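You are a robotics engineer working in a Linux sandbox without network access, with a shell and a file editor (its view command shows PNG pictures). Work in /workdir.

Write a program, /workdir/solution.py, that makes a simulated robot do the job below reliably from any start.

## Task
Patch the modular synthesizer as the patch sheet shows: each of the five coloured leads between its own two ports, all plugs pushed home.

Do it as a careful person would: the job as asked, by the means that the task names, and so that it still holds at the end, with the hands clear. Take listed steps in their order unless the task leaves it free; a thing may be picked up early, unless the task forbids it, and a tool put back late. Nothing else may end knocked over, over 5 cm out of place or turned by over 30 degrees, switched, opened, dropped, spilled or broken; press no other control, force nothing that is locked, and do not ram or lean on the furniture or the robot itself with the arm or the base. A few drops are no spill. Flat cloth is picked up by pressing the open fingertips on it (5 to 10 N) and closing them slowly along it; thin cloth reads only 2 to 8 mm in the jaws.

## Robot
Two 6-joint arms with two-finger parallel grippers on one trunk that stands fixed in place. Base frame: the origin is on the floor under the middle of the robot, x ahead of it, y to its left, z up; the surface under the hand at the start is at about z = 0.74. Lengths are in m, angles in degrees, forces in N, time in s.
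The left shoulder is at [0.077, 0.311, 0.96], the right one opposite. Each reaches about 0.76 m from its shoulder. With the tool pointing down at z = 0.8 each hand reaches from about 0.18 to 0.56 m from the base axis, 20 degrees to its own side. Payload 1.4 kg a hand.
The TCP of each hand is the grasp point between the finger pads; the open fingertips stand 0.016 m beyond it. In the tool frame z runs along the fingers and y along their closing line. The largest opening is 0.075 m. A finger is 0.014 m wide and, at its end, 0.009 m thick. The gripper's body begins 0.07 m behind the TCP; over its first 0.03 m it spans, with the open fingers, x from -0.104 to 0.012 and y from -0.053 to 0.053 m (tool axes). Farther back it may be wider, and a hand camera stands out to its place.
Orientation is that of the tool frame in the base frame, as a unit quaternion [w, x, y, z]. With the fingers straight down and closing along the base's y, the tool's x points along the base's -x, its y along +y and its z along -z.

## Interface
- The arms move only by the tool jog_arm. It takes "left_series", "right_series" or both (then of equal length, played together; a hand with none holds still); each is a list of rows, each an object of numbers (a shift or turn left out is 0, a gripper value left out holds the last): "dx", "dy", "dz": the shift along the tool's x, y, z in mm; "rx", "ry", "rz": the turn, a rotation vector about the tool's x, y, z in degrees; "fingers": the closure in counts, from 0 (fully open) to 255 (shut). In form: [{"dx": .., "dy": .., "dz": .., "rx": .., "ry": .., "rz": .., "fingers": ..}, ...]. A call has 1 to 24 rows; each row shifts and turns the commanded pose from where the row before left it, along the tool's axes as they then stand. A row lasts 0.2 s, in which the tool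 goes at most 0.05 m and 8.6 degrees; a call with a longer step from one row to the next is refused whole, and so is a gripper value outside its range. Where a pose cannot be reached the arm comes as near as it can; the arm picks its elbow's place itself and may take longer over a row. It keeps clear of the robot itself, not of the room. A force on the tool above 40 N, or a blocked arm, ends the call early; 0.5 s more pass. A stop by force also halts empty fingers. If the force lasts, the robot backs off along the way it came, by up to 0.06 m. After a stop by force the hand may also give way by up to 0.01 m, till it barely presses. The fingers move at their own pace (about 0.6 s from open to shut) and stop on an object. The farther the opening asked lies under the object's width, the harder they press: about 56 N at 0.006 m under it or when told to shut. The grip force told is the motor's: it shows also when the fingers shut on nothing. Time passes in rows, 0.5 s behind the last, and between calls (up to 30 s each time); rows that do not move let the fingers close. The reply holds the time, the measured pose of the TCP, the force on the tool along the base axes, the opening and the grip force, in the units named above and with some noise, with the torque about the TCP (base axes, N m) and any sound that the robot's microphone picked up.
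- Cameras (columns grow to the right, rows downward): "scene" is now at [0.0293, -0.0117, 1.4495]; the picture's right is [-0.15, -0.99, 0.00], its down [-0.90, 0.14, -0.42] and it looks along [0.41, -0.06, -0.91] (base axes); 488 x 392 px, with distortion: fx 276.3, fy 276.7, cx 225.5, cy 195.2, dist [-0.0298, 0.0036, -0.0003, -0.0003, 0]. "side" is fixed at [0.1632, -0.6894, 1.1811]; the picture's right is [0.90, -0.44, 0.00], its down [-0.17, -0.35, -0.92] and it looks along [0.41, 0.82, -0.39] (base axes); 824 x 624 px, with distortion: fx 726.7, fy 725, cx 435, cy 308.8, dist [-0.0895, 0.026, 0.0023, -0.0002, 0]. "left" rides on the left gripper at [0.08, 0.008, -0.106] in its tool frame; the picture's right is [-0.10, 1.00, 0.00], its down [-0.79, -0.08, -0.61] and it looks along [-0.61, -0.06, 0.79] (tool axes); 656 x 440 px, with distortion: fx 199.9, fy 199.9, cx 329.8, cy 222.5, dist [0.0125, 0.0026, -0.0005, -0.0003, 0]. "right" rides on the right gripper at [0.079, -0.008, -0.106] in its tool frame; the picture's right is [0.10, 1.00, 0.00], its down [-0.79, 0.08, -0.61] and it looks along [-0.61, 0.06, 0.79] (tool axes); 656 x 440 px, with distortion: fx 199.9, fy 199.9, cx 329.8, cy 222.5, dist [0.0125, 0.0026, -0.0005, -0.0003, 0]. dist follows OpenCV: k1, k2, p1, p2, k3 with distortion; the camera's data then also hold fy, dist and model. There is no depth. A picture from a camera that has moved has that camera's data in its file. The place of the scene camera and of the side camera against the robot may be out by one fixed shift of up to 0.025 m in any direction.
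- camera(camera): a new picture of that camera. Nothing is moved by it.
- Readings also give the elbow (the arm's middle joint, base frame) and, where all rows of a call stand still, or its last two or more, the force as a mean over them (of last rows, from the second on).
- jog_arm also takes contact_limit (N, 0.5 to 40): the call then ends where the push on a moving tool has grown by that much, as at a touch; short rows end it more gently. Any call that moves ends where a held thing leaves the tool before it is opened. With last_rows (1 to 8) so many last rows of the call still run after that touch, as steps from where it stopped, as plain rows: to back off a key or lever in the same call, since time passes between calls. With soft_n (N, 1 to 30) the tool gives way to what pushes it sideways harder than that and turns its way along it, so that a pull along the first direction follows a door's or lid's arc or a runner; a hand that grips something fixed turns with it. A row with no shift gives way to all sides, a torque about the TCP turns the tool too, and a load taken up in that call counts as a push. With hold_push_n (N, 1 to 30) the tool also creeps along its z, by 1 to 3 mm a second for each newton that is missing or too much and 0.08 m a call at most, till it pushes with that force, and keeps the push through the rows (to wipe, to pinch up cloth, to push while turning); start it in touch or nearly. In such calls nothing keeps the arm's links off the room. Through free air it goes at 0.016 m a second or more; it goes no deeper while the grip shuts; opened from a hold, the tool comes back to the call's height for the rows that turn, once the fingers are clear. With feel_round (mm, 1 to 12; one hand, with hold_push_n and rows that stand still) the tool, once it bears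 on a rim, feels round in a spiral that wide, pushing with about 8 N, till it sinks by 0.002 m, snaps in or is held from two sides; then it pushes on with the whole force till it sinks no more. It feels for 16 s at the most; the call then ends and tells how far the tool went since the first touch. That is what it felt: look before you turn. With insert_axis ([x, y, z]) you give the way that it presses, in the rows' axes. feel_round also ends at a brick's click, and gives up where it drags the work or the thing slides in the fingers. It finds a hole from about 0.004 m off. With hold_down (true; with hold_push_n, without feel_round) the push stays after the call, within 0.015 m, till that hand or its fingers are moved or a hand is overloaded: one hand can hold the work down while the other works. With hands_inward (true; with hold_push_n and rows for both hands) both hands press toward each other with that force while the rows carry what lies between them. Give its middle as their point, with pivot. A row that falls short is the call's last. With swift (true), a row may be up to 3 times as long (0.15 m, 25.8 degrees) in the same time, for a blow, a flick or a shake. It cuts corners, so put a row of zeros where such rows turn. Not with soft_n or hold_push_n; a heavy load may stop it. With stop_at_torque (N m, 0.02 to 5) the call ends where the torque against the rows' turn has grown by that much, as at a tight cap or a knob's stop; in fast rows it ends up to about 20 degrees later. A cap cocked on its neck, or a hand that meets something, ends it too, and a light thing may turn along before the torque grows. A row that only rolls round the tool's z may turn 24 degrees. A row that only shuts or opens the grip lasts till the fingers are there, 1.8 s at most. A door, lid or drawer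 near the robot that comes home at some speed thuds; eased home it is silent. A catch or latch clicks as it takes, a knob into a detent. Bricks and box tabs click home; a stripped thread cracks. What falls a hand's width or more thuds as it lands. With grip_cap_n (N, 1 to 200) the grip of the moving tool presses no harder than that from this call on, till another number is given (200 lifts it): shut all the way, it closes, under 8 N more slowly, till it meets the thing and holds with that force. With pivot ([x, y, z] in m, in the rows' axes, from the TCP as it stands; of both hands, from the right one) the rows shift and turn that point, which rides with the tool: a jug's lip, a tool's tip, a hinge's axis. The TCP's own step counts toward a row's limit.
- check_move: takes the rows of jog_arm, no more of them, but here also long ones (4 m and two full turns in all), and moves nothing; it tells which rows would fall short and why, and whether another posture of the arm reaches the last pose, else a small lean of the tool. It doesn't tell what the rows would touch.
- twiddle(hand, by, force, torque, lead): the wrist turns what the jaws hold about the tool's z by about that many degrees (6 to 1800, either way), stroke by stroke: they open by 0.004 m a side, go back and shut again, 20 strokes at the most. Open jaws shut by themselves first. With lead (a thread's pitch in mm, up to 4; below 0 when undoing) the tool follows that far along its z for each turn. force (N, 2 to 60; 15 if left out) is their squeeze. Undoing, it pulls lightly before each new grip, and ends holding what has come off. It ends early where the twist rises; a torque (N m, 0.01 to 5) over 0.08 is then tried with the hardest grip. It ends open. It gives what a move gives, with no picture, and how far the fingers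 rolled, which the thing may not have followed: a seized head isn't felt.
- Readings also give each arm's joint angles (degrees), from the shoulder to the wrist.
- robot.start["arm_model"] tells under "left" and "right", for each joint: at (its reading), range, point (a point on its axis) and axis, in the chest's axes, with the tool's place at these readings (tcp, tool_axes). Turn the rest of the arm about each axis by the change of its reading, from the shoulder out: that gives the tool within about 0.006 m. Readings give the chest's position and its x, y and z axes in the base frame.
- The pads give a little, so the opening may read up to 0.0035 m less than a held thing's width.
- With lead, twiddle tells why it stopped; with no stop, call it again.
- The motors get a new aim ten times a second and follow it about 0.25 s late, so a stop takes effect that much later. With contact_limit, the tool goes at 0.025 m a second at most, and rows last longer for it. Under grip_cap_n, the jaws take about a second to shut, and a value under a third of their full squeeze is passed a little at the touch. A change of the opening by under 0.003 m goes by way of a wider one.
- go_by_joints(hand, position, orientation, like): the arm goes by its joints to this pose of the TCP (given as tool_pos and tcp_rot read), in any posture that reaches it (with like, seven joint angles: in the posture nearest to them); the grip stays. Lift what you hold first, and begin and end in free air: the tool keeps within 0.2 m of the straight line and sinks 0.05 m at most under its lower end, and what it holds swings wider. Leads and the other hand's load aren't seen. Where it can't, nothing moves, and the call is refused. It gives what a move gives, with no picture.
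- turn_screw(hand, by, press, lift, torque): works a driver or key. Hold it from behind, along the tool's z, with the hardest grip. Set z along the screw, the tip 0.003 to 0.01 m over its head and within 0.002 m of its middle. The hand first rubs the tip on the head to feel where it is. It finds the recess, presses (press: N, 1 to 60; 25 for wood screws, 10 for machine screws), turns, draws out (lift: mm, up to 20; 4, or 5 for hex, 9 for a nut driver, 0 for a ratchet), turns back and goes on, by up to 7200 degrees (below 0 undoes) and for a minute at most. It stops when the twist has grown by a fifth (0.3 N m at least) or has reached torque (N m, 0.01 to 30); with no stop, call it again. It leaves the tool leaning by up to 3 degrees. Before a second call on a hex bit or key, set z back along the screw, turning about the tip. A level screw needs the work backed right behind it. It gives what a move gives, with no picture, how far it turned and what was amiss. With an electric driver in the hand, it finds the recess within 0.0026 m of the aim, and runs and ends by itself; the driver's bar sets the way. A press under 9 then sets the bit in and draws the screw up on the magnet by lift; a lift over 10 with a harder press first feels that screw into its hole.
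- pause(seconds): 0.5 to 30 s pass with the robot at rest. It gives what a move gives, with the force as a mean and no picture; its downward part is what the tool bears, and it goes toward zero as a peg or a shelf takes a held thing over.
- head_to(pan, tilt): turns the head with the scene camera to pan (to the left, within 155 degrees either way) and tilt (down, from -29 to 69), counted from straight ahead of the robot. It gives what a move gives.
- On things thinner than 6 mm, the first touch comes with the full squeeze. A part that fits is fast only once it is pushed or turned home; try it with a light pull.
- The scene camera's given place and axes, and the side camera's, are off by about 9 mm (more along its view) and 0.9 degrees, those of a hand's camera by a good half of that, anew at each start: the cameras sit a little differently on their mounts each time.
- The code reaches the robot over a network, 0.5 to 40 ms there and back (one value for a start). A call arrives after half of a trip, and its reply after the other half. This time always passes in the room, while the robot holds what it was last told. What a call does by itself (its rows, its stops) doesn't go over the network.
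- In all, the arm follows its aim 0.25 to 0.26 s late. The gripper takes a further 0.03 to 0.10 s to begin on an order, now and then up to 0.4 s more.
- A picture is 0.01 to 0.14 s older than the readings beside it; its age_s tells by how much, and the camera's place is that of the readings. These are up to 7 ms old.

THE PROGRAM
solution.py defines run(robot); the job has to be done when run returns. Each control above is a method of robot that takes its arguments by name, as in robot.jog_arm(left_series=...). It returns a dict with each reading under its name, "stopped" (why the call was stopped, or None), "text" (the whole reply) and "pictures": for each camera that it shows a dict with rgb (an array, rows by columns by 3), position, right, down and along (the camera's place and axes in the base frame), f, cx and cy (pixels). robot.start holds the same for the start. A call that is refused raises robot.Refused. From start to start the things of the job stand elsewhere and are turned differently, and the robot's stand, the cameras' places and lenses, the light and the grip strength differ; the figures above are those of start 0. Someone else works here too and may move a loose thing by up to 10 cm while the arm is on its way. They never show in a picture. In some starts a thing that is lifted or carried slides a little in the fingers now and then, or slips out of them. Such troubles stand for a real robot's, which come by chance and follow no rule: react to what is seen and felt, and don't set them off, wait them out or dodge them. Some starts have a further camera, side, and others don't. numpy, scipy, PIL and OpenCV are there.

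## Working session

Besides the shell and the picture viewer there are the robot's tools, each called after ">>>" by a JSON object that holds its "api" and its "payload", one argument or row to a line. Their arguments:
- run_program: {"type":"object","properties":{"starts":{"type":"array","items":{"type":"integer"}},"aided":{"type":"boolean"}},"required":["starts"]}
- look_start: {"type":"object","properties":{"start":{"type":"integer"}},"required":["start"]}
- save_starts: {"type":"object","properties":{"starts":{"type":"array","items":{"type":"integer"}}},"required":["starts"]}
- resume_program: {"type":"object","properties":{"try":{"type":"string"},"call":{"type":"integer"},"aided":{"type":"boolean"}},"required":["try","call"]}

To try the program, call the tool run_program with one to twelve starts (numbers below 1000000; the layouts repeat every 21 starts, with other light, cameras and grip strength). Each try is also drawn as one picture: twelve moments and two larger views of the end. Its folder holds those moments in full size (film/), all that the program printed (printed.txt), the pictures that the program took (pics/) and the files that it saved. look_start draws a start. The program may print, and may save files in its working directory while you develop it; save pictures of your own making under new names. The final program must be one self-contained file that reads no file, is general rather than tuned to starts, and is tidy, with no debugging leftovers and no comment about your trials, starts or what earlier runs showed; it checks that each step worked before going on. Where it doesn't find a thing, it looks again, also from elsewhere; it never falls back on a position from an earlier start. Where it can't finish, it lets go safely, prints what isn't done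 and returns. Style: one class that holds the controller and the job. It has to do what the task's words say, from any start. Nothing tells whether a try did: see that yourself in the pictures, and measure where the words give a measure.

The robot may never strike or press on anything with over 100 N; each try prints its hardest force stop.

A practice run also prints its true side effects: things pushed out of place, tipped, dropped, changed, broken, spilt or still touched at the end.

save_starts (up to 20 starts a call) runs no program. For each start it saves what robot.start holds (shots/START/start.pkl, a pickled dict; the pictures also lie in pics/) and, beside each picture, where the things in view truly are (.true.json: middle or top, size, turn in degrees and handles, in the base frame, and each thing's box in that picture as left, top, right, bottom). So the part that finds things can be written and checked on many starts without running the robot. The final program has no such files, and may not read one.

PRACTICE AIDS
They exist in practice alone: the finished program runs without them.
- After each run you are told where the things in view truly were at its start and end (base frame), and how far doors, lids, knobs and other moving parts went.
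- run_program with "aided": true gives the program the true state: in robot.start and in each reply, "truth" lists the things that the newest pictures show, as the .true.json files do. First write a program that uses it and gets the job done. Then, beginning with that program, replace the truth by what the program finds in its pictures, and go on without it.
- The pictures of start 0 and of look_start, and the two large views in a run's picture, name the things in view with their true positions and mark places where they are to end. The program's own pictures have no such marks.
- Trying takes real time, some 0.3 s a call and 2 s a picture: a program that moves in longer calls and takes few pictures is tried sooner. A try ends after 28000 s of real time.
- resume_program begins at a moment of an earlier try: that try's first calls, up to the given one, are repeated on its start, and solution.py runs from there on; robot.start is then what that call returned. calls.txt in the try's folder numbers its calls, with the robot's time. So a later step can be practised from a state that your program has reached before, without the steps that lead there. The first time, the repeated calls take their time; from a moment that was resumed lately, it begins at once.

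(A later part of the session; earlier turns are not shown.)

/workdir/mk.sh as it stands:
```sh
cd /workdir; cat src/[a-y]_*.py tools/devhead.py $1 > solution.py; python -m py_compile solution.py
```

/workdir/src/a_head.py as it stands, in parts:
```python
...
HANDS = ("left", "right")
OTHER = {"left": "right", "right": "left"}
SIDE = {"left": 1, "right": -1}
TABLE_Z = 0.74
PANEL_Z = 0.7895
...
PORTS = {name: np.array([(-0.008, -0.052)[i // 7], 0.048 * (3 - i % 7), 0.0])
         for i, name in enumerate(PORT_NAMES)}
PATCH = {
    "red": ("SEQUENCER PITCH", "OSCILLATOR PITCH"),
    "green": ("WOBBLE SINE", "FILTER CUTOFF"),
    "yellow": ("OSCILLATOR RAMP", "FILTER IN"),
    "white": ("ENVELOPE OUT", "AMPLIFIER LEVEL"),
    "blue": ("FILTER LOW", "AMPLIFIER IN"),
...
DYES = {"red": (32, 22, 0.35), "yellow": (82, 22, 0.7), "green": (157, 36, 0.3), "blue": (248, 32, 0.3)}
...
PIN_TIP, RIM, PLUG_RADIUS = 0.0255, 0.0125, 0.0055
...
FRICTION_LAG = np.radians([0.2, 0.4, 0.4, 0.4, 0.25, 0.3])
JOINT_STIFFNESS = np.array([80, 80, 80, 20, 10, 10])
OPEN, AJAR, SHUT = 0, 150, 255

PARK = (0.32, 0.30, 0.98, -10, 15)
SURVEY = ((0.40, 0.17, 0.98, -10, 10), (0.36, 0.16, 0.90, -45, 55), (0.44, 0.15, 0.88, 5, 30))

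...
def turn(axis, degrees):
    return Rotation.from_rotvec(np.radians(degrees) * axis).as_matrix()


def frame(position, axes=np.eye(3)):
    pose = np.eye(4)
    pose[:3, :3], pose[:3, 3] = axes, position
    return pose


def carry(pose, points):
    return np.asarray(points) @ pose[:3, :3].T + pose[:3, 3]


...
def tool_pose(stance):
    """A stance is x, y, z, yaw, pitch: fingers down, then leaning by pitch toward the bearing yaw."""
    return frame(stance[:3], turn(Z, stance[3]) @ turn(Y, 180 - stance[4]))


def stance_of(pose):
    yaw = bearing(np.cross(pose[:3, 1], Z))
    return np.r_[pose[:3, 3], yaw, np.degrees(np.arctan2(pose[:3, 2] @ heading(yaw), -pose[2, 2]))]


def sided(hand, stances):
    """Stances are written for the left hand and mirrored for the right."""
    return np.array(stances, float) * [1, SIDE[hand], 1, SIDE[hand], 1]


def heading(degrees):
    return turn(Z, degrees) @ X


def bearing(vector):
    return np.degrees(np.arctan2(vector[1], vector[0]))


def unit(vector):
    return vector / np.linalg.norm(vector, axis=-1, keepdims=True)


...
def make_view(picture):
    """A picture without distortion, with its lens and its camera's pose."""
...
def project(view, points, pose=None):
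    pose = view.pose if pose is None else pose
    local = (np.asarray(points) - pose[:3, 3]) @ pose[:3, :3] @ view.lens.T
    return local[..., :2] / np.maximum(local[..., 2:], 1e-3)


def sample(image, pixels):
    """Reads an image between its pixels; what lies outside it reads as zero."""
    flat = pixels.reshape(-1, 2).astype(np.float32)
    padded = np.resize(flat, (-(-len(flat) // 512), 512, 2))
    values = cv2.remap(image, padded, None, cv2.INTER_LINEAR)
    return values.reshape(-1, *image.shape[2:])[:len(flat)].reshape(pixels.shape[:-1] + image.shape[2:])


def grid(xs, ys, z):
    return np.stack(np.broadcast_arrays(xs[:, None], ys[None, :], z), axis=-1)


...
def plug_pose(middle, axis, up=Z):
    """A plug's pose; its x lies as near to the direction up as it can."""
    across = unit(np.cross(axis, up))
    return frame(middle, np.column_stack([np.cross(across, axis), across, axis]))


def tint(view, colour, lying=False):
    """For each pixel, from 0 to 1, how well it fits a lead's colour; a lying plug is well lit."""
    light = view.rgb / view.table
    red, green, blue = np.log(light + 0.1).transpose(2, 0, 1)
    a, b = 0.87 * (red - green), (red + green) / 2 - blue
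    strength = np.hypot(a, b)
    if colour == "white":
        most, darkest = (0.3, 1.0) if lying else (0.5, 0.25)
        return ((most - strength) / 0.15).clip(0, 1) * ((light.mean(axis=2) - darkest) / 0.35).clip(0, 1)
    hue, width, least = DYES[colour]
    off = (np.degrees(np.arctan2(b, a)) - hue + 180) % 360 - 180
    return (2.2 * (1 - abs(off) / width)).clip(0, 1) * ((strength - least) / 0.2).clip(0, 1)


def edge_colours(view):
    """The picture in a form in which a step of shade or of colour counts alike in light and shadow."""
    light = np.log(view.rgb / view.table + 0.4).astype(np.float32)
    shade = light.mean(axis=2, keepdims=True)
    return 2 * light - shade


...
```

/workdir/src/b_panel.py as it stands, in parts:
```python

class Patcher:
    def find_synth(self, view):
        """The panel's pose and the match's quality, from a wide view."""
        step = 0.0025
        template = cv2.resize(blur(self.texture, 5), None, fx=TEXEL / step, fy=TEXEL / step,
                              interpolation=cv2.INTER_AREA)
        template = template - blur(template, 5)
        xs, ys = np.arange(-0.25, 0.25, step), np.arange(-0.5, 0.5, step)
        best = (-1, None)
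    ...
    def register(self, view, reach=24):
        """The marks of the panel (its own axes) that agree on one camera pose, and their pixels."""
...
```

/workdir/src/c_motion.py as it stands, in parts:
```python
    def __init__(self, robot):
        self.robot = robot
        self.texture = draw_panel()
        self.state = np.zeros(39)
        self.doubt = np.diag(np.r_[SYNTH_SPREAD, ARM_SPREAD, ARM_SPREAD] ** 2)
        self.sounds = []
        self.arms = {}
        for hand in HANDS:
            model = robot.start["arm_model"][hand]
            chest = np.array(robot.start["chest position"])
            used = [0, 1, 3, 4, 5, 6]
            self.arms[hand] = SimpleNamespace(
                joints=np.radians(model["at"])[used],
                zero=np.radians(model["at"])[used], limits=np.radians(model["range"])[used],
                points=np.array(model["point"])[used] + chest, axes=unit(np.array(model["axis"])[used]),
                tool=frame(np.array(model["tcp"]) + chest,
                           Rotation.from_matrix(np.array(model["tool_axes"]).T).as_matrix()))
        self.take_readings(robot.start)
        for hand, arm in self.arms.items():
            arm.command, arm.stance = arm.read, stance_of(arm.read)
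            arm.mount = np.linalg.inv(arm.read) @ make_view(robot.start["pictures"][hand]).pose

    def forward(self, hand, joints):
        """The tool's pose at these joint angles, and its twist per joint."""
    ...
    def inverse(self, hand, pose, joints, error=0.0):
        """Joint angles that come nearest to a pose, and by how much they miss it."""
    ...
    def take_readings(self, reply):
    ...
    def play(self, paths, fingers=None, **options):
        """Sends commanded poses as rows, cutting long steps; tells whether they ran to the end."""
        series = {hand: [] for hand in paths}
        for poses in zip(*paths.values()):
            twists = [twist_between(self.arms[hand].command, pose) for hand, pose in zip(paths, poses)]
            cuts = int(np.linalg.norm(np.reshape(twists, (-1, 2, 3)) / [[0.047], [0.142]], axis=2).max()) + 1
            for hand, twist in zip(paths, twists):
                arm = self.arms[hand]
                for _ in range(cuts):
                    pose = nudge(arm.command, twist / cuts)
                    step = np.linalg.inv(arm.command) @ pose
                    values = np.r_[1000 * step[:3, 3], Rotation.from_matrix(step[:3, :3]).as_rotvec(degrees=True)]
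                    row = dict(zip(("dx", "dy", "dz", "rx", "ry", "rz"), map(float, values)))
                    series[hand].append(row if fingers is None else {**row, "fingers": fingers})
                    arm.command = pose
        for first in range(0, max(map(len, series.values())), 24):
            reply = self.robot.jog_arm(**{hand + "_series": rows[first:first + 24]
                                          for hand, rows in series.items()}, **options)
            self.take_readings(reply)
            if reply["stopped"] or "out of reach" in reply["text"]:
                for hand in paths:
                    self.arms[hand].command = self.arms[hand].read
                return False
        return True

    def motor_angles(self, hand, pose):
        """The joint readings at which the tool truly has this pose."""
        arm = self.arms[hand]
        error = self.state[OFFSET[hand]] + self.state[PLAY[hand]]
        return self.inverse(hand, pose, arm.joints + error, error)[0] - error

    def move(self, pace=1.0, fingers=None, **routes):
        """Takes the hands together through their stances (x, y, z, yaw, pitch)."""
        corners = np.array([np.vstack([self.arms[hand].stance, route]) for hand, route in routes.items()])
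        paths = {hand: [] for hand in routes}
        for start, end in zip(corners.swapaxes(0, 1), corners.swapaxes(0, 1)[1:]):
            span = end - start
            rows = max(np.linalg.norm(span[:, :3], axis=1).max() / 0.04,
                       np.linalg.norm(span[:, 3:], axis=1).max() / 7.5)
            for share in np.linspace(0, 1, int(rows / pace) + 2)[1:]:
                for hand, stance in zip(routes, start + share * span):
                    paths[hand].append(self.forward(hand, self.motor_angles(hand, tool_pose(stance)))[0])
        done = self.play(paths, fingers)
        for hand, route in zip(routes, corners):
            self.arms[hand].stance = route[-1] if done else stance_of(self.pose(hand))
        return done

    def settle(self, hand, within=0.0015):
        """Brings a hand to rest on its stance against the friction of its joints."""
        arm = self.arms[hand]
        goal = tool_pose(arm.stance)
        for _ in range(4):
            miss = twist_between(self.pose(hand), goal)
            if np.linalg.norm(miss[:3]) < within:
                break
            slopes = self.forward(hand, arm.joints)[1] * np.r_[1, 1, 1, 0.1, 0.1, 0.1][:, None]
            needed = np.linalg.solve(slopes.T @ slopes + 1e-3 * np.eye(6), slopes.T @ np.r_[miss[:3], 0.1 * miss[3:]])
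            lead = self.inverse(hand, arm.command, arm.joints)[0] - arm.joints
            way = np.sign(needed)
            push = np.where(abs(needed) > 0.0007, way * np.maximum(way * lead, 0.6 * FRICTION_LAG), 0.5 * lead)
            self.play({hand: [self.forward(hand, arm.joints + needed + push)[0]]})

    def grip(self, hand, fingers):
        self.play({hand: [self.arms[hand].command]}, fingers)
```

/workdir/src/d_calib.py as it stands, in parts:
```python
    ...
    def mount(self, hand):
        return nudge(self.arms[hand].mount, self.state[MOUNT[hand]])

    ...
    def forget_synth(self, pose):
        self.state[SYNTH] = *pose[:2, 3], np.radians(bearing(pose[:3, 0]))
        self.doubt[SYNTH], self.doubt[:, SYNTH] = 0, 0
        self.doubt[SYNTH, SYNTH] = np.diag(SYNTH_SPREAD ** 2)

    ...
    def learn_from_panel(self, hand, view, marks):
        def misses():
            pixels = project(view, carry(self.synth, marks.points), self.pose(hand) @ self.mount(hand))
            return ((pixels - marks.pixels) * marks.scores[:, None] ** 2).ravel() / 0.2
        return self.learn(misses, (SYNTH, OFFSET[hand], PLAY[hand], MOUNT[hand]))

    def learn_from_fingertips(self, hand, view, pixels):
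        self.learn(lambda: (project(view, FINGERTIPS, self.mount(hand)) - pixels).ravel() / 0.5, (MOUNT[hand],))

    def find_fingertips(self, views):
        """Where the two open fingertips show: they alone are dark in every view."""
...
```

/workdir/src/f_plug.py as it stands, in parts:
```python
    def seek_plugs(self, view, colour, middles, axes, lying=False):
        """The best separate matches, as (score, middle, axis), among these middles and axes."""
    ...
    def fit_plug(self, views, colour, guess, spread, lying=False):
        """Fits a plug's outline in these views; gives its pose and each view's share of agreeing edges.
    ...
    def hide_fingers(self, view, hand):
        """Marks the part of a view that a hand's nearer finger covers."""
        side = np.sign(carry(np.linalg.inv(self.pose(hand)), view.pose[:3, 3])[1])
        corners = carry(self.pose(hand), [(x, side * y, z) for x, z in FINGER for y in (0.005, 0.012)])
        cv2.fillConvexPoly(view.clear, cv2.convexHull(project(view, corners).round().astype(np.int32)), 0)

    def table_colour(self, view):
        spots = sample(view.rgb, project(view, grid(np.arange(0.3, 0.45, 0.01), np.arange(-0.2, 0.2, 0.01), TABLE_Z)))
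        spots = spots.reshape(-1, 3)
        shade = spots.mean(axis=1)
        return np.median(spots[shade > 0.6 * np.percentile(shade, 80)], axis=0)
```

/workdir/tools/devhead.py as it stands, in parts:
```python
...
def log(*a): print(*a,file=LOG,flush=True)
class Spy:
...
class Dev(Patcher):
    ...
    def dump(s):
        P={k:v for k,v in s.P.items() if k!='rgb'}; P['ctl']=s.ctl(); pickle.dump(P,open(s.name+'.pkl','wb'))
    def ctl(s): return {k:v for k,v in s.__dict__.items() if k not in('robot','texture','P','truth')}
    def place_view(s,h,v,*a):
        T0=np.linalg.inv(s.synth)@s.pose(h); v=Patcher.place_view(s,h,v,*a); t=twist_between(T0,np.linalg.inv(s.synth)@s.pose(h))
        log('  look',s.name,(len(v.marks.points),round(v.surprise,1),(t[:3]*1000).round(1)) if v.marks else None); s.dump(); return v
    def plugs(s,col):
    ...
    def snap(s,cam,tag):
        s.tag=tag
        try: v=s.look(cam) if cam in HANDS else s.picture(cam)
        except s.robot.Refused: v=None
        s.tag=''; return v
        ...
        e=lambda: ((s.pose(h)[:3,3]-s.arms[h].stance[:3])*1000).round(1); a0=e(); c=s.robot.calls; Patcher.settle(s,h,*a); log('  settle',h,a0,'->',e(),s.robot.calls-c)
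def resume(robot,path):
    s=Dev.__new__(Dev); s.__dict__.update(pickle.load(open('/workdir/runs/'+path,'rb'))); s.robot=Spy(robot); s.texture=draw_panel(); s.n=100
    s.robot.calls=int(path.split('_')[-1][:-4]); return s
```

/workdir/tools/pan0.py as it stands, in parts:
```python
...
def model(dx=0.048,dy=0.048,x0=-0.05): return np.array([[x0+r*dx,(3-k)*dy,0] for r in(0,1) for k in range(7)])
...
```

View /workdir/v/a.png

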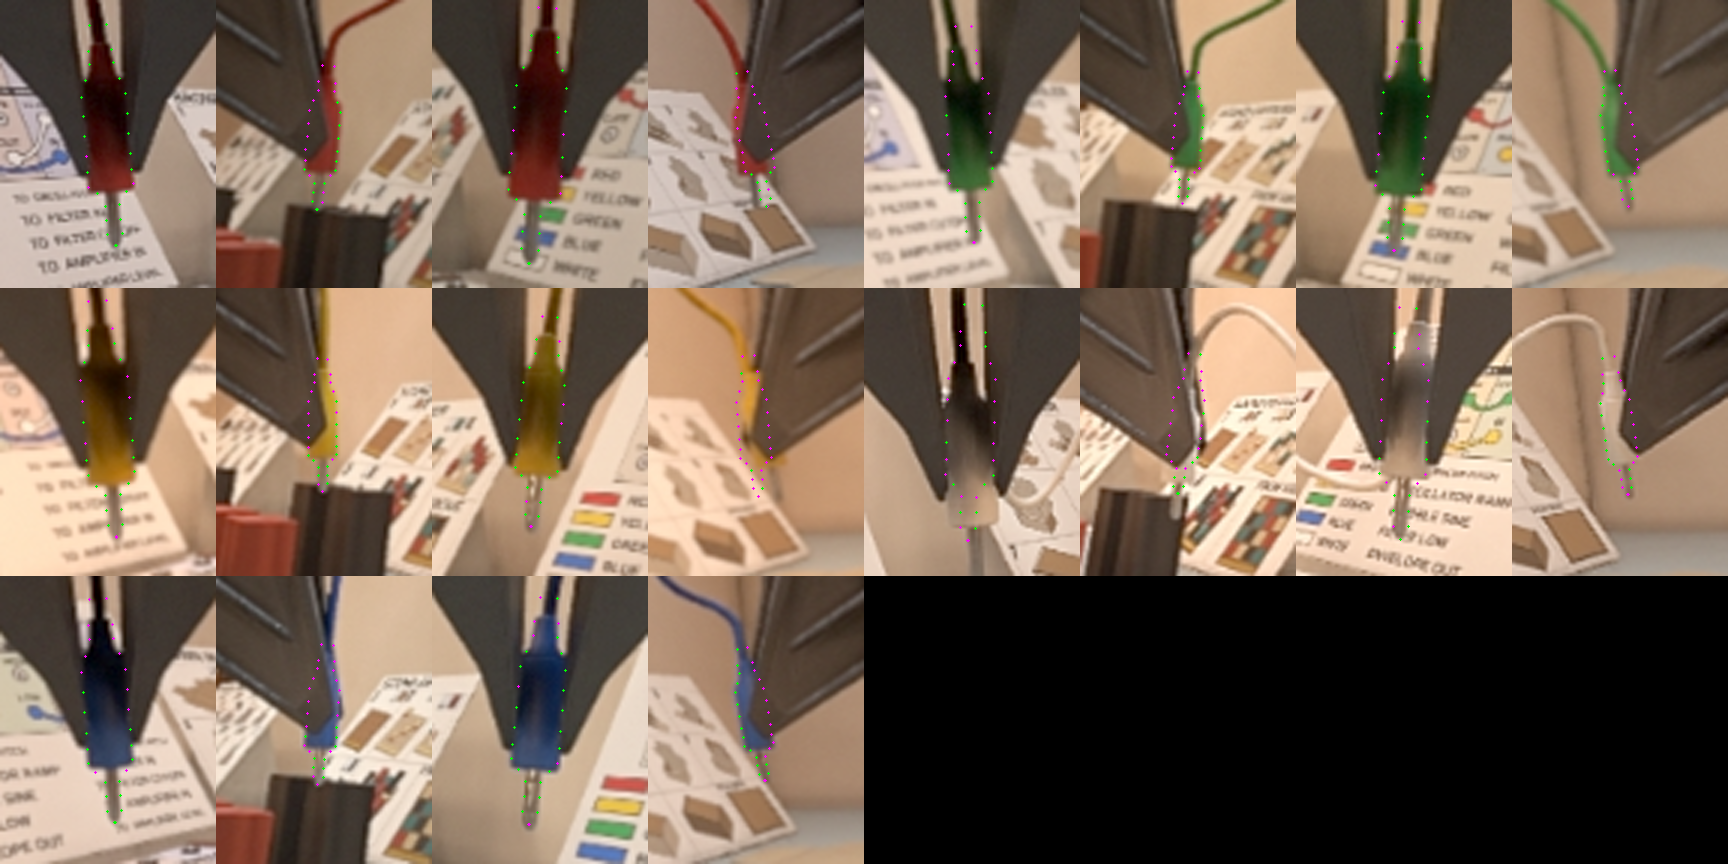

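```bash
cd /workdir && python - <<'EOF'
s=open('src/a_head.py').read()
a=s.index("def tint("); b=s.index("def edge_colours")
s=s[:a]+'''def tint(view, colour, lying=False):
    """For each pixel, from 0 to 1, how well it fits a lead's colour; only a lying plug is well lit."""
    light = view.rgb / view.table
    red, green, blue = np.log(light + 0.1).transpose(2, 0, 1)
    a, b = 0.87 * (red - green), (red + green) / 2 - blue
    strength, shade = np.hypot(a, b), light.mean(axis=2)
    if colour == "white":
        most, darkest = (0.3, 1.0) if lying else (0.5, 0.25)
        fit = ((most - strength) / 0.15).clip(0, 1) * ((shade - darkest) / 0.35).clip(0, 1)
    else:
        hue, width, least = DYES[colour]
        off = (np.degrees(np.arctan2(b, a)) - hue + 180) % 360 - 180
        fit = (2.2 * (1 - abs(off) / width)).clip(0, 1) * ((strength - least) / 0.2).clip(0, 1)
    return fit if lying else np.maximum(fit, (2.5 * (0.4 - shade)).clip(0, 0.6))


'''+s[b:]
s=s.replace('''PARK = (0.32, 0.30, 0.98, -10, 15)
''','''# Where the middle of an upright plug belongs in the tool's axes, and the tool's lean for that.
SEAT, SLANT = np.array([0.0035, 0.0, 0.013]), 60

# Stances (x, y, z, yaw, pitch) of the left hand; the right hand's are their mirror images.
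PARK = (0.32, 0.30, 0.98, -10, 15)
OVERVIEWS = ((0.33, 0.15, 0.97, 0, 0), (0.40, 0.26, 0.97, 0, 5), (0.28, 0.12, 0.92, -20, -10))
LIFT_LYING = (0.40, 0.0, 1.19, -35, 75)
LIFT_UPRIGHT = ((0.35, 0.04, 0.90, -52, 50), (0.34, 0.07, 1.0, -55, 28), (0.34, 0.07, 1.08, -55, 10))
HAND_DOWN = ((0.42, 0.06, 1.17, -10, 60), (0.46, 0.12, 1.14, 20, 40), (0.46, 0.11, 1.05, 35, 18))
STAND_BACK = ((0.44, 0.19, 1.06, 15, 25), (0.34, 0.19, 0.97, -30, 40))
SPREAD_TAKER = ((0.39, 0.08, 0.87, -62, 57), (0.38, 0.11, 0.89, -60, 58), (0.38, 0.115, 0.89, -55, 60))
SPREAD_HOLDER = ((0.39, 0.05, 1.04, -55, 25), (0.39, 0.09, 0.98, -58, 42), (0.38, 0.115, 0.89, -55, 60))
INSPECT = (0.39, 0.085, 0.89, -42, 60)
''')
s=s.replace('''class Patcher:''','''class Setback(Exception):
    """A step did not work; the job goes on from how things then stand."""


class Patcher:''')
open('src/a_head.py','w').write(s)

s=open('src/c_motion.py').read()
s=s.replace("""        self.sounds = []
""","""        self.sounds = []
        self.table = {}
        self.seated = {}
""")
s=s.replace("joints=np.radians(model[\"at\"])[used],\n","held=None, joints=np.radians(model[\"at\"])[used],\n")
a=s.index("            self.take_readings(reply)\n            if reply"); b=s.index("    def motor_angles")
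s=s[:a]+'''            self.take_readings(reply)
            done = not reply["stopped"] and "out of reach" not in reply["text"]
            if not done:
                for hand in paths:
                    self.arms[hand].command, self.arms[hand].stance = self.arms[hand].read, stance_of(self.pose(hand))
            self.check_grips()
            if reply["stopped"] or not done and first + 24 < max(map(len, series.values())):
                return False
        return True

    def check_grips(self):
        for hand, arm in self.arms.items():
            if arm.held and not PLUG_WIDTHS[0] < arm.width < PLUG_WIDTHS[1]:
                arm.held = None
                raise Setback(f"the {hand} hand lost its plug")

'''+s[b:]
a=s.index("        done = self.play(paths, fingers)"); b=s.index("    def settle")
s=s[:a]+'''        for hand, route in zip(routes, corners):
            self.arms[hand].stance = route[-1]
        if not self.play(paths, fingers):
            raise Setback("an arm was stopped on its way")

'''+s[b:]
s=s.replace('''    def grip(self, hand, fingers):
        self.play({hand: [self.arms[hand].command]}, fingers)
''','''    def reaches(self, hand, stance):
        return self.inverse(hand, tool_pose(stance), self.arms[hand].joints)[1] < 0.0005

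    def release(self, hand, fingers=AJAR):
        self.arms[hand].held = None
        self.play({hand: [self.arms[hand].command]}, fingers)

    def grasp(self, hand, plug):
        """Shuts the fingers on a plug that has this pose."""
        arm = self.arms[hand]
        local = np.linalg.inv(self.pose(hand)) @ plug
        self.play({hand: [arm.command]}, SHUT)
        if not PLUG_WIDTHS[0] < arm.width < PLUG_WIDTHS[1]:
            raise Setback(f"the {hand} hand missed the plug")
        arm.held = held_as(plug_pose(local[:3, 3] * (1, 0, 1), unit(local[:3, 2] * (1, 0, 1)), turn(Y, -90) @ local[:3, 2]))

    def wait(self, seconds):
        self.take_readings(self.robot.pause(seconds=seconds))
        self.check_grips()
''')
open('src/c_motion.py','w').write(s)
s=open('src/a_head.py').read()
s=s.replace("OPEN, AJAR, SHUT = 0, 150, 255","OPEN, WIDE, AJAR, LOOSE, SHUT = 0, 40, 150, 187, 255\nPLUG_WIDTHS = (0.0075, 0.0125)")
s=s.replace('''def tint(''','''def held_as(pose):
    """A plug in a hand: its pose and its pin's tip in the tool's axes, and the pitch that sets it upright."""
    return SimpleNamespace(pose=pose, tip=carry(pose, PIN_TIP * Z), slant=np.degrees(np.arctan2(pose[0, 2], pose[2, 2])))


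def tint(''')
open('src/a_head.py','w').write(s)
EOF
cat > src/e_look.py <<'EOF'

    def picture(self, camera):
        view = make_view(self.robot.camera(camera=camera)["pictures"][camera])
        view.table = self.table.get(camera)
        return view

    def place_view(self, hand, view, reach=14):
        """Gives a hand's view its true pose, learning from the panel where that shows well."""
        view.pose = self.pose(hand) @ self.mount(hand)
        view.marks = self.register(view, reach) if view.pose[2, 3] > PANEL_Z + 0.028 else None
        if view.marks:
            known = self.state.copy(), self.doubt.copy()
            view.surprise = self.learn_from_panel(hand, view, view.marks)
            if view.surprise > 40:
                (self.state, self.doubt), view.marks = known, None
            view.pose = self.pose(hand) @ self.mount(hand)
        return view

    def look(self, hand):
        return self.place_view(hand, self.picture(hand))

    def prepare(self):
        """Parks the arms, finds the synthesizer and learns how arms and cameras truly stand."""
        for hand, arm in self.arms.items():
            arm.stance = sided(hand, PARK)
            arm.command = tool_pose(arm.stance)
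            x, y, z, w = map(float, Rotation.from_matrix(arm.command[:3, :3]).as_quat())
            self.take_readings(self.robot.go_by_joints(
                hand=hand, position=list(map(float, arm.stance[:3])), orientation=[w, x, y, z]))
        self.robot.head_to(pan=0, tilt=58)
        self.forget_synth(self.find_synth(self.picture("scene"))[0])
        views = {hand: [make_view(self.robot.start["pictures"][hand])] for hand in HANDS}
        for stance in SURVEY:
            self.move(**{hand: sided(hand, stance) for hand in HANDS})
            for hand in HANDS:
                views[hand].append(self.place_view(hand, self.picture(hand), 36))
        for hand in HANDS:
            self.table[hand] = self.table_colour(views[hand][1])
            self.learn_from_fingertips(hand, views[hand][0], self.find_fingertips(views[hand]))
EOF
cat > src/g_fetch.py <<'EOF'

    def find_lying(self, colour):
        """The plugs of a lead that lie flat, each with the view that shows it."""
        table = grid(np.arange(0.16, 0.68, 0.0015), np.arange(-0.48, 0.48, 0.0015), TABLE_Z + PLUG_RADIUS).reshape(-1, 3)
        axes = np.array([heading(angle) for angle in range(0, 360, 8)])
        found = []
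        for stance in OVERVIEWS:
            self.move(fingers=OPEN, **{hand: sided(hand, stance) for hand in HANDS})
            for hand in HANDS:
                view = self.look(hand)
                near = table[np.linalg.norm(table - view.pose[:3, 3], axis=1) < 0.5]
                for score, middle, axis in self.seek_plugs(view, colour, near, axes, lying=True)[:3]:
                    plug, (share,) = self.fit_plug([view], colour, plug_pose(middle, axis),
                                                   [0.0005, 0.002, 0.002, 0.1, 0.01], lying=True)
                    if score > 0.35 and share > 0.3:
                        found.append((score + share, plug, view))
            plugs = []
            for _, plug, view in sorted(found, key=lambda entry: -entry[0]):
                if all(np.linalg.norm(plug[:3, 3] - other[:3, 3]) > 0.012 for other, _ in plugs):
                    plugs.append((plug, view))
            if plugs:
                return plugs[:2]
        raise Setback(f"the {colour} lead is not to be seen")

    def room_for_fingers(self, view, plug):
        """The sideways shift at which the fingers come down best beside a plug, and what is in the way then."""
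        along, across = np.arange(-0.05, 0.08, 0.001), np.arange(-0.08, 0.0801, 0.001)
        axis = heading(bearing(plug[:3, 2]))
        points = carry(frame(plug[:3, 3], turn(Z, bearing(axis))), grid(along, across, -0.002))
        light = np.log(sample(view.rgb, project(view, points)) / view.table + 0.1)
        shade = light.mean(axis=2)
        taken = (np.linalg.norm(light - shade[..., None], axis=2) > 0.17) | (shade > 0.35) | (shade < -0.9)
        local = carry(np.linalg.inv(self.synth), points)
        off_synth = (abs(local[..., :2]) - (0.076, 0.183)).max(axis=2)
        bulky = cv2.morphologyEx((taken & (off_synth > 0.025)).astype(np.uint8), cv2.MORPH_OPEN, np.ones((19, 19)))
        best = (np.inf, 0)
        for shift in np.arange(-0.01, 0.0101, 0.002):
            side = abs(across - shift)
            fingers = np.ix_(abs(along + 0.004) < 0.012, (abs(side - 0.02) < 0.007) & (abs(across) > 0.008))
            cost = (taken[fingers].mean() + 10 * abs(shift) + 4 * bulky[:, side < 0.065].mean()
                    + 3 * (off_synth[np.ix_(along < 0.03, side < 0.033)] < 0).mean())
            best = min(best, (cost, shift))
        return best

    def pick_up(self, colour):
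        """Takes one plug of a lead from the table, from above."""
        choices = []
        for plug, view in self.find_lying(colour):
            crowding = self.room_for_fingers(view, plug)[0]
            for hand in HANDS:
                yaw = bearing(plug[:3, 2])
                if abs(yaw) < 100 and self.reaches(hand, [*plug[:3, 3], yaw, 20]):
                    choices.append((crowding - 0.3 * SIDE[hand] * plug[1, 3], hand, plug))
        if not choices:
            raise Setback(f"the {colour} lead cannot be reached")
        _, hand, plug = min(choices, key=lambda choice: choice[0])
        yaw = bearing(plug[:3, 2])
        over = plug[:2, 3] - 0.01 * plug[:2, 2]
        self.move(**{OTHER[hand]: sided(OTHER[hand], PARK)})
        self.move(fingers=AJAR, **{hand: [[*over, 0.91, yaw, 20], [*over, 0.84, yaw, 20]]})
        view = self.look(hand)
        plug, (share,) = self.refind_plug([view], colour, plug, 0.012, [0.0007, 0.002, 0.002, 0.1, 0.01], lying=True)
        if share < 0.3:
            raise Setback(f"the {colour} plug is no longer where it lay")
        yaw = bearing(plug[:3, 2])
        spot = plug[:3, 3] - 0.004 * heading(yaw) + self.room_for_fingers(view, plug)[1] * heading(yaw + 90)
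        self.move(**{hand: [*spot + 0.028 * Z, yaw, 20]})
        self.settle(hand)
        self.move(pace=0.3, **{hand: [*spot + 0.0055 * Z, yaw, 20]})
        self.grasp(hand, plug)

    def hang_up(self, hand):
        """Lifts a held plug so that the lead's other plug dangles before the robot; tells about where."""
        arm = self.arms[hand]
        x, y, z, yaw, pitch = arm.stance
        if arm.held.slant > 0:
            self.move(pace=0.6, **{hand: [[x, y, max(z, 0.9), yaw, pitch], *sided(hand, LIFT_UPRIGHT)[1:]]})
            return np.array([0.425, -0.02 * SIDE[hand], 0.835])
        self.move(pace=0.6, **{hand: [[x, y, z + 0.05, yaw, pitch], [x - 0.02, y, 1.0, yaw / 2, 50],
                                      [0.40, y, 1.17, -20 * SIDE[hand], 75], sided(hand, LIFT_LYING)]})
        return np.array([0.375, -0.015 * SIDE[hand], 0.85])

    def take_hanging(self, hand, colour, guess):
        """Grasps the dangling plug from the side, so that it stands upright in the leaning hand."""
        side = SIDE[hand]
        yaw = -52 * side
        for patience in range(4):
            views = []
            for bearing_ in (-80 * side, -35 * side):
                self.move(fingers=WIDE, **{hand: [*guess - 0.08 * heading(bearing_) + 0.085 * Z, bearing_, 40]})
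                if not views:
                    self.wait(2 + patience)
                views.append(self.look(hand))
            plug, share = self.find_hanging(views, colour, guess)
            if share < 0.3:
                continue
            guess = plug[:3, 3]
            plug = plug_pose(guess, plug[:3, 2], heading(yaw))
            pitch = self.slant_for(hand, colour) - np.degrees(np.arcsin(-plug[:3, 2] @ heading(yaw))).clip(-4, 4)
            back = self.around(plug[:3, 3] - 0.06 * heading(yaw), yaw, pitch)
            self.move(pace=0.7, **{hand: [back, self.around(plug[:3, 3], yaw, pitch)]})
            near, (share,) = self.refind_plug([self.look(hand)], colour, plug, 0.008, [0.0015, 0.002, 0.002, 0.03, 0.01])
            if share > 0.3 and np.linalg.norm(near[:3, 3] - guess) < 0.004 + 0.002 * patience:
                self.arms[hand].stance = self.around(near[:3, 3], yaw, pitch)
                self.settle(hand)
                return self.grasp(hand, near)
            self.move(**{hand: back})
        raise Setback(f"the dangling {colour} plug was not found at rest")

    def around(self, middle, yaw, pitch):
        """The stance in which the fingers stand round an upright plug."""
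        return np.r_[middle - 0.0095 * (heading(yaw) - Z), yaw, pitch]

    def slant_for(self, hand, colour):
        """The lean at which a hand is to hold its plug; a far port needs more of it."""
        hole = carry(self.synth, PORTS[PATCH[colour][HANDS.index(hand)]])
        for slant in range(SLANT, SLANT + 8, 2):
            if self.reaches(hand, self.around(hole + 0.01 * Z, -32 * SIDE[hand], slant - 2)):
                break
        return slant

    def bring_upright(self, colour):
        """Passes the lead from hand to hand until each hand holds one of its plugs upright."""
        if all(arm.held and arm.held.slant > 0 for arm in self.arms.values()):
            return
        holder = next(hand for hand in HANDS if self.arms[hand].held)
        taker = OTHER[holder]
        if not self.arms[taker].held:
            self.take_hanging(taker, colour, self.hang_up(holder))
        if self.arms[taker].held.slant < 0:
            holder, taker = taker, holder
        if self.arms[holder].held.slant < 0:
            self.move(pace=0.6, **{holder: sided(holder, HAND_DOWN), taker: sided(taker, LIFT_UPRIGHT)})
            self.release(holder, WIDE)
            self.move(**{holder: sided(holder, STAND_BACK)})
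            holder, taker = taker, holder
            self.take_hanging(taker, colour, np.array([0.425, 0.02 * SIDE[taker], 0.835]))
        self.move(pace=0.6, **{holder: sided(holder, SPREAD_HOLDER), taker: sided(taker, SPREAD_TAKER)})

    def inspect(self, colour):
        """Measures how both plugs sit in the fingers, each seen from its own hand and from the other."""
        self.move(pace=0.6, **{hand: sided(hand, INSPECT) for hand in HANDS})
        views = {hand: self.look(hand) for hand in HANDS}
        for hand in HANDS:
            own, other = views[hand], views[OTHER[hand]]
            own.pose, own.clear[:] = self.pose(hand) @ self.mount(hand), 1
            self.hide_fingers(other, hand)
            self.measure_held(hand, colour, [own, other], 0.1)

    def measure_held(self, hand, colour, views, tilt):
        arm = self.arms[hand]
        plug, shares = self.refind_plug(views, colour, self.pose(hand) @ arm.held.pose, 0.008,
                                        [0.03 * tilt + 0.0005, 0.002, 0.002, 0.05, tilt])
        if shares[0] > 0.2:
            arm.held = held_as(np.linalg.inv(self.pose(hand)) @ plug)
EOF
cat > src/h_insert.py <<'EOF'

    def pin_tip(self, hand):
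        return carry(self.pose(hand), self.arms[hand].held.tip)

    def upright(self, hand, point, yaw):
        """The stance in which the held plug stands upright with its tip at this point."""
        held = self.arms[hand].held
        stance = np.r_[np.zeros(3), yaw, held.slant]
        stance[:3] = point - carry(tool_pose(stance), held.tip)
        return stance

    def bear(self, hand, points, yaw, forces):
        """Leads the pin's tip through these points, bending the soft arm so that it exerts these forces."""
        arm = self.arms[hand]
        last, path = arm.joints, []
        for point, force in zip(*np.broadcast_arrays(np.atleast_2d(points), forces)):
            arm.stance = self.upright(hand, point, yaw)
            joints = self.motor_angles(hand, tool_pose(arm.stance))
            pose, slopes = self.forward(hand, joints)
            torques = slopes.T @ np.r_[force, np.cross(pose[:3, :3] @ arm.held.tip, force)]
            lead = 0.9 * FRICTION_LAG * np.tanh((joints - last) / 0.001)
            path.append(self.forward(hand, joints + lead + torques / JOINT_STIFFNESS)[0])
            last = joints
        return self.play({hand: path})

    def press(self, hand, yaw, force):
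        """Bears down on the pin where it is; tells whether the arm kept that force."""
        return self.bear(hand, self.pin_tip(hand), yaw, -force * Z)

    def find_hole(self, hand, hole, yaw):
        """Sets the pin down lightly and rubs it round in growing circles until it can be pushed in."""
        heights = [0.02, 0.014, 0.009, 0.006, 0.003, 0.0015, 0, -0.0005, -0.001]
        self.bear(hand, hole + np.outer(heights, Z), yaw, np.outer([0] * 7 + [0.5, 1], -LIGHT_PUSH * Z))
        for radius in (0, 0.002, 0.0035, 0.005, 0.0065, 0.008):
            if radius:
                angles = np.arange(0, 400, 30) + 25000 * radius
                self.bear(hand, [hole - 0.001 * Z + radius * heading(angle) for angle in angles], yaw,
                          [LIGHT_PUSH * (0.25 * heading(angle + 90) - Z) for angle in angles])
            self.press(hand, yaw, 8)
            if self.pin_tip(hand)[2] < PANEL_Z - 0.004:
                return True
        self.press(hand, yaw, 0)
        return False

    def push_home(self, hand, yaw):
        """Presses harder step by step until the plug snaps in, then eases off."""
        heard = len(self.sounds)
        for force in (11, 13, 15, 17, 19, 21):
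            if not self.press(hand, yaw, force) or "snap" in "".join(self.sounds[heard:]):
                break
        self.press(hand, yaw, 4)
        self.press(hand, yaw, 0)
        return "snap" in "".join(self.sounds[heard:])

    def regrip(self, hand, hole, yaw, slant):
        """Lets a plug right itself in its port and takes it anew."""
        middle = np.r_[hole[:2], self.pin_tip(hand)[2] + PIN_TIP]
        self.release(hand, LOOSE)
        self.move(**{hand: self.around(middle, yaw, slant)})
        self.settle(hand, 0.001)
        self.grasp(hand, plug_pose(middle, -Z, heading(yaw)))

    def plug_in(self, hand, colour, port):
        """Puts a hand's plug into a port, pushes it home and draws the hand back."""
        yaw, other = -32 * SIDE[hand], OTHER[hand]
        hole = carry(self.synth, PORTS[port])
        route = {hand: [self.upright(hand, hole + height * Z, yaw) for height in (0.07, 0.03)]}
        if self.arms[other].held:
            beside = hole + (-0.02, -0.2 * SIDE[hand], 0.07)
            route[other] = [self.upright(other, beside, -50 * SIDE[other])] * 2
        self.move(pace=0.6, **route)
        for _ in range(3):
            view = self.look(hand)
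            self.measure_held(hand, colour, [view], 0.01)
            hole = carry(self.synth, PORTS[port])
            if self.find_hole(hand, hole, yaw):
                break
            self.move(pace=0.5, **{hand: self.upright(hand, hole + 0.03 * Z, yaw)})
        else:
            raise Setback(f"the {colour} plug did not find {port}")
        for _ in range(3):
            if self.push_home(hand, yaw):
                self.seated[port] = colour
                break
            self.regrip(hand, hole, yaw, self.slant_for(hand, colour))
        self.release(hand)
        self.draw_back(hand)

    def draw_back(self, hand):
        """Takes the open fingers away from a standing plug, level at first."""
        stance = self.arms[hand].stance
        away = np.r_[-heading(stance[3]), 0, 0]
        self.move(pace=0.6, **{hand: [stance + 0.05 * away + (0, 0, 0.005, 0, 0), stance + 0.12 * away + (0, 0, 0.04, 0, 0)]})

    def patch(self, colour):
        if not any(arm.held for arm in self.arms.values()):
            self.pick_up(colour)
        self.bring_upright(colour)
        self.inspect(colour)
        for hand, port in zip(HANDS, PATCH[colour]):
            self.plug_in(hand, colour, port)
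EOF
rm src/g_insert.py
python - <<'EOF'
s=open('/workdir/src/a_head.py').read()
s=s.replace("PLUG_WIDTHS = ","LIGHT_PUSH = 2.8\nPLUG_WIDTHS = ")
open('/workdir/src/a_head.py','w').write(s)
s=open('/workdir/tools/devhead.py').read()
s=s.replace("log('  look',s.name,(len(v.marks.points),round(v.surprise,1),(t[:3]*1000).round(1)) if v.marks else None)","log('  look',s.name,len(v.marks.points) if v.marks else None,round(float(getattr(v,'surprise',-1)),1),(t[:3]*1000).round(1))")
s=s.replace("def resume(robot,path):",'''    def err(s,col,P,ref=None):
        pl=s.plugs(col) if s.truth else []
        if not pl or P is None: return '-'
        c,a=min(pl,key=lambda p:np.linalg.norm(p[0]-P[:3,3])); f=heading(bearing(P[:3,0] if abs(P[2,2])>.6 else P[:3,2]))
        return f"{((P[:3,3]-c)*1000@np.c_[f,np.cross(Z,f),Z]).round(1)} tilt {np.degrees(np.arccos(-P[2,2])):.0f}/{np.degrees(np.arccos(-a[2])):.0f}"
    def find_lying(s,col):
        s.tag='overview'; r=Patcher.find_lying(s,col); s.tag=''; log('lying',[s.err(col,p) for p,v in r],[np.round(s.room_for_fingers(v,p),3).tolist() for p,v in r]); return r
    def refind_plug(s,views,col,guess,*a,**k):
        P,q=Patcher.refind_plug(s,views,col,guess,*a,**k); log('refind',s.name,q.round(2),'moved',round(1000*np.linalg.norm(P[:3,3]-guess[:3,3]),1),'err',s.err(col,P)); return P,q
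    def find_hanging(s,views,col,guess):
        P,q=Patcher.find_hanging(s,views,col,guess); log('hanging',s.name,round(float(q),2),None if P is None else ((P[:3,3]-guess)*1000).round(),'err',s.err(col,P)); return P,q
    def grasp(s,h,P):
        Patcher.grasp(s,h,P); a=s.arms[h]; log('grasp',h,a.width,(a.held.pose[:3,3]*1000).round(1),round(a.held.slant,1)); s.mark('grasp')
    def measure_held(s,h,*a):
        Patcher.measure_held(s,h,*a); a=s.arms[h]; log('held',h,(a.held.pose[:3,3]*1000).round(1),round(a.held.slant,1))
    def press(s,h,yaw,F):
        r=Patcher.press(s,h,yaw,F); log('  press',F,((s.pin_tip(h)-s.hole)*1000@turn(Z,yaw)).round(1)); return r
    def find_hole(s,h,hole,yaw):
        s.hole=hole; c=s.robot.calls; r=Patcher.find_hole(s,h,hole,yaw); log('hole',h,r,(s.robot.calls-c)//2); return r
    def plug_in(s,h,col,port):
        s.mark('plug_in '+h); Patcher.plug_in(s,h,col,port); s.mark('plugged '+h)
    def mark(s,tag): log('==',tag,s.robot.calls,s.robot.time); pickle.dump(s.ctl(),open(f'ctl_{s.robot.calls}.pkl','wb'))
def resume(robot,path):''')
open('/workdir/tools/devhead.py','w').write(s)
EOF
cat > e9.py <<'EOF'
def run(robot):
    import os
    s=Dev(Spy(robot)); s.prepare(); s.mark('prepared'); s.snap('scene','all')
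    k=int(os.getcwd().split('start')[-1])%5 if 'start' in os.getcwd() else 0
    col=list(PATCH)[k]; log(col); db=s.draw_back
    def draw_back(h):
        s.snap('side','open'); db(h); s.snap('side','back')
    Dev.draw_back=lambda s,h: draw_back(h)
    s.patch(col); s.snap('scene','end')
EOF
sh mk.sh e9.py; cat runs/024_start3/log.txt | grep -m1 white
```

```text
white /workdir/runs/024_start3
```

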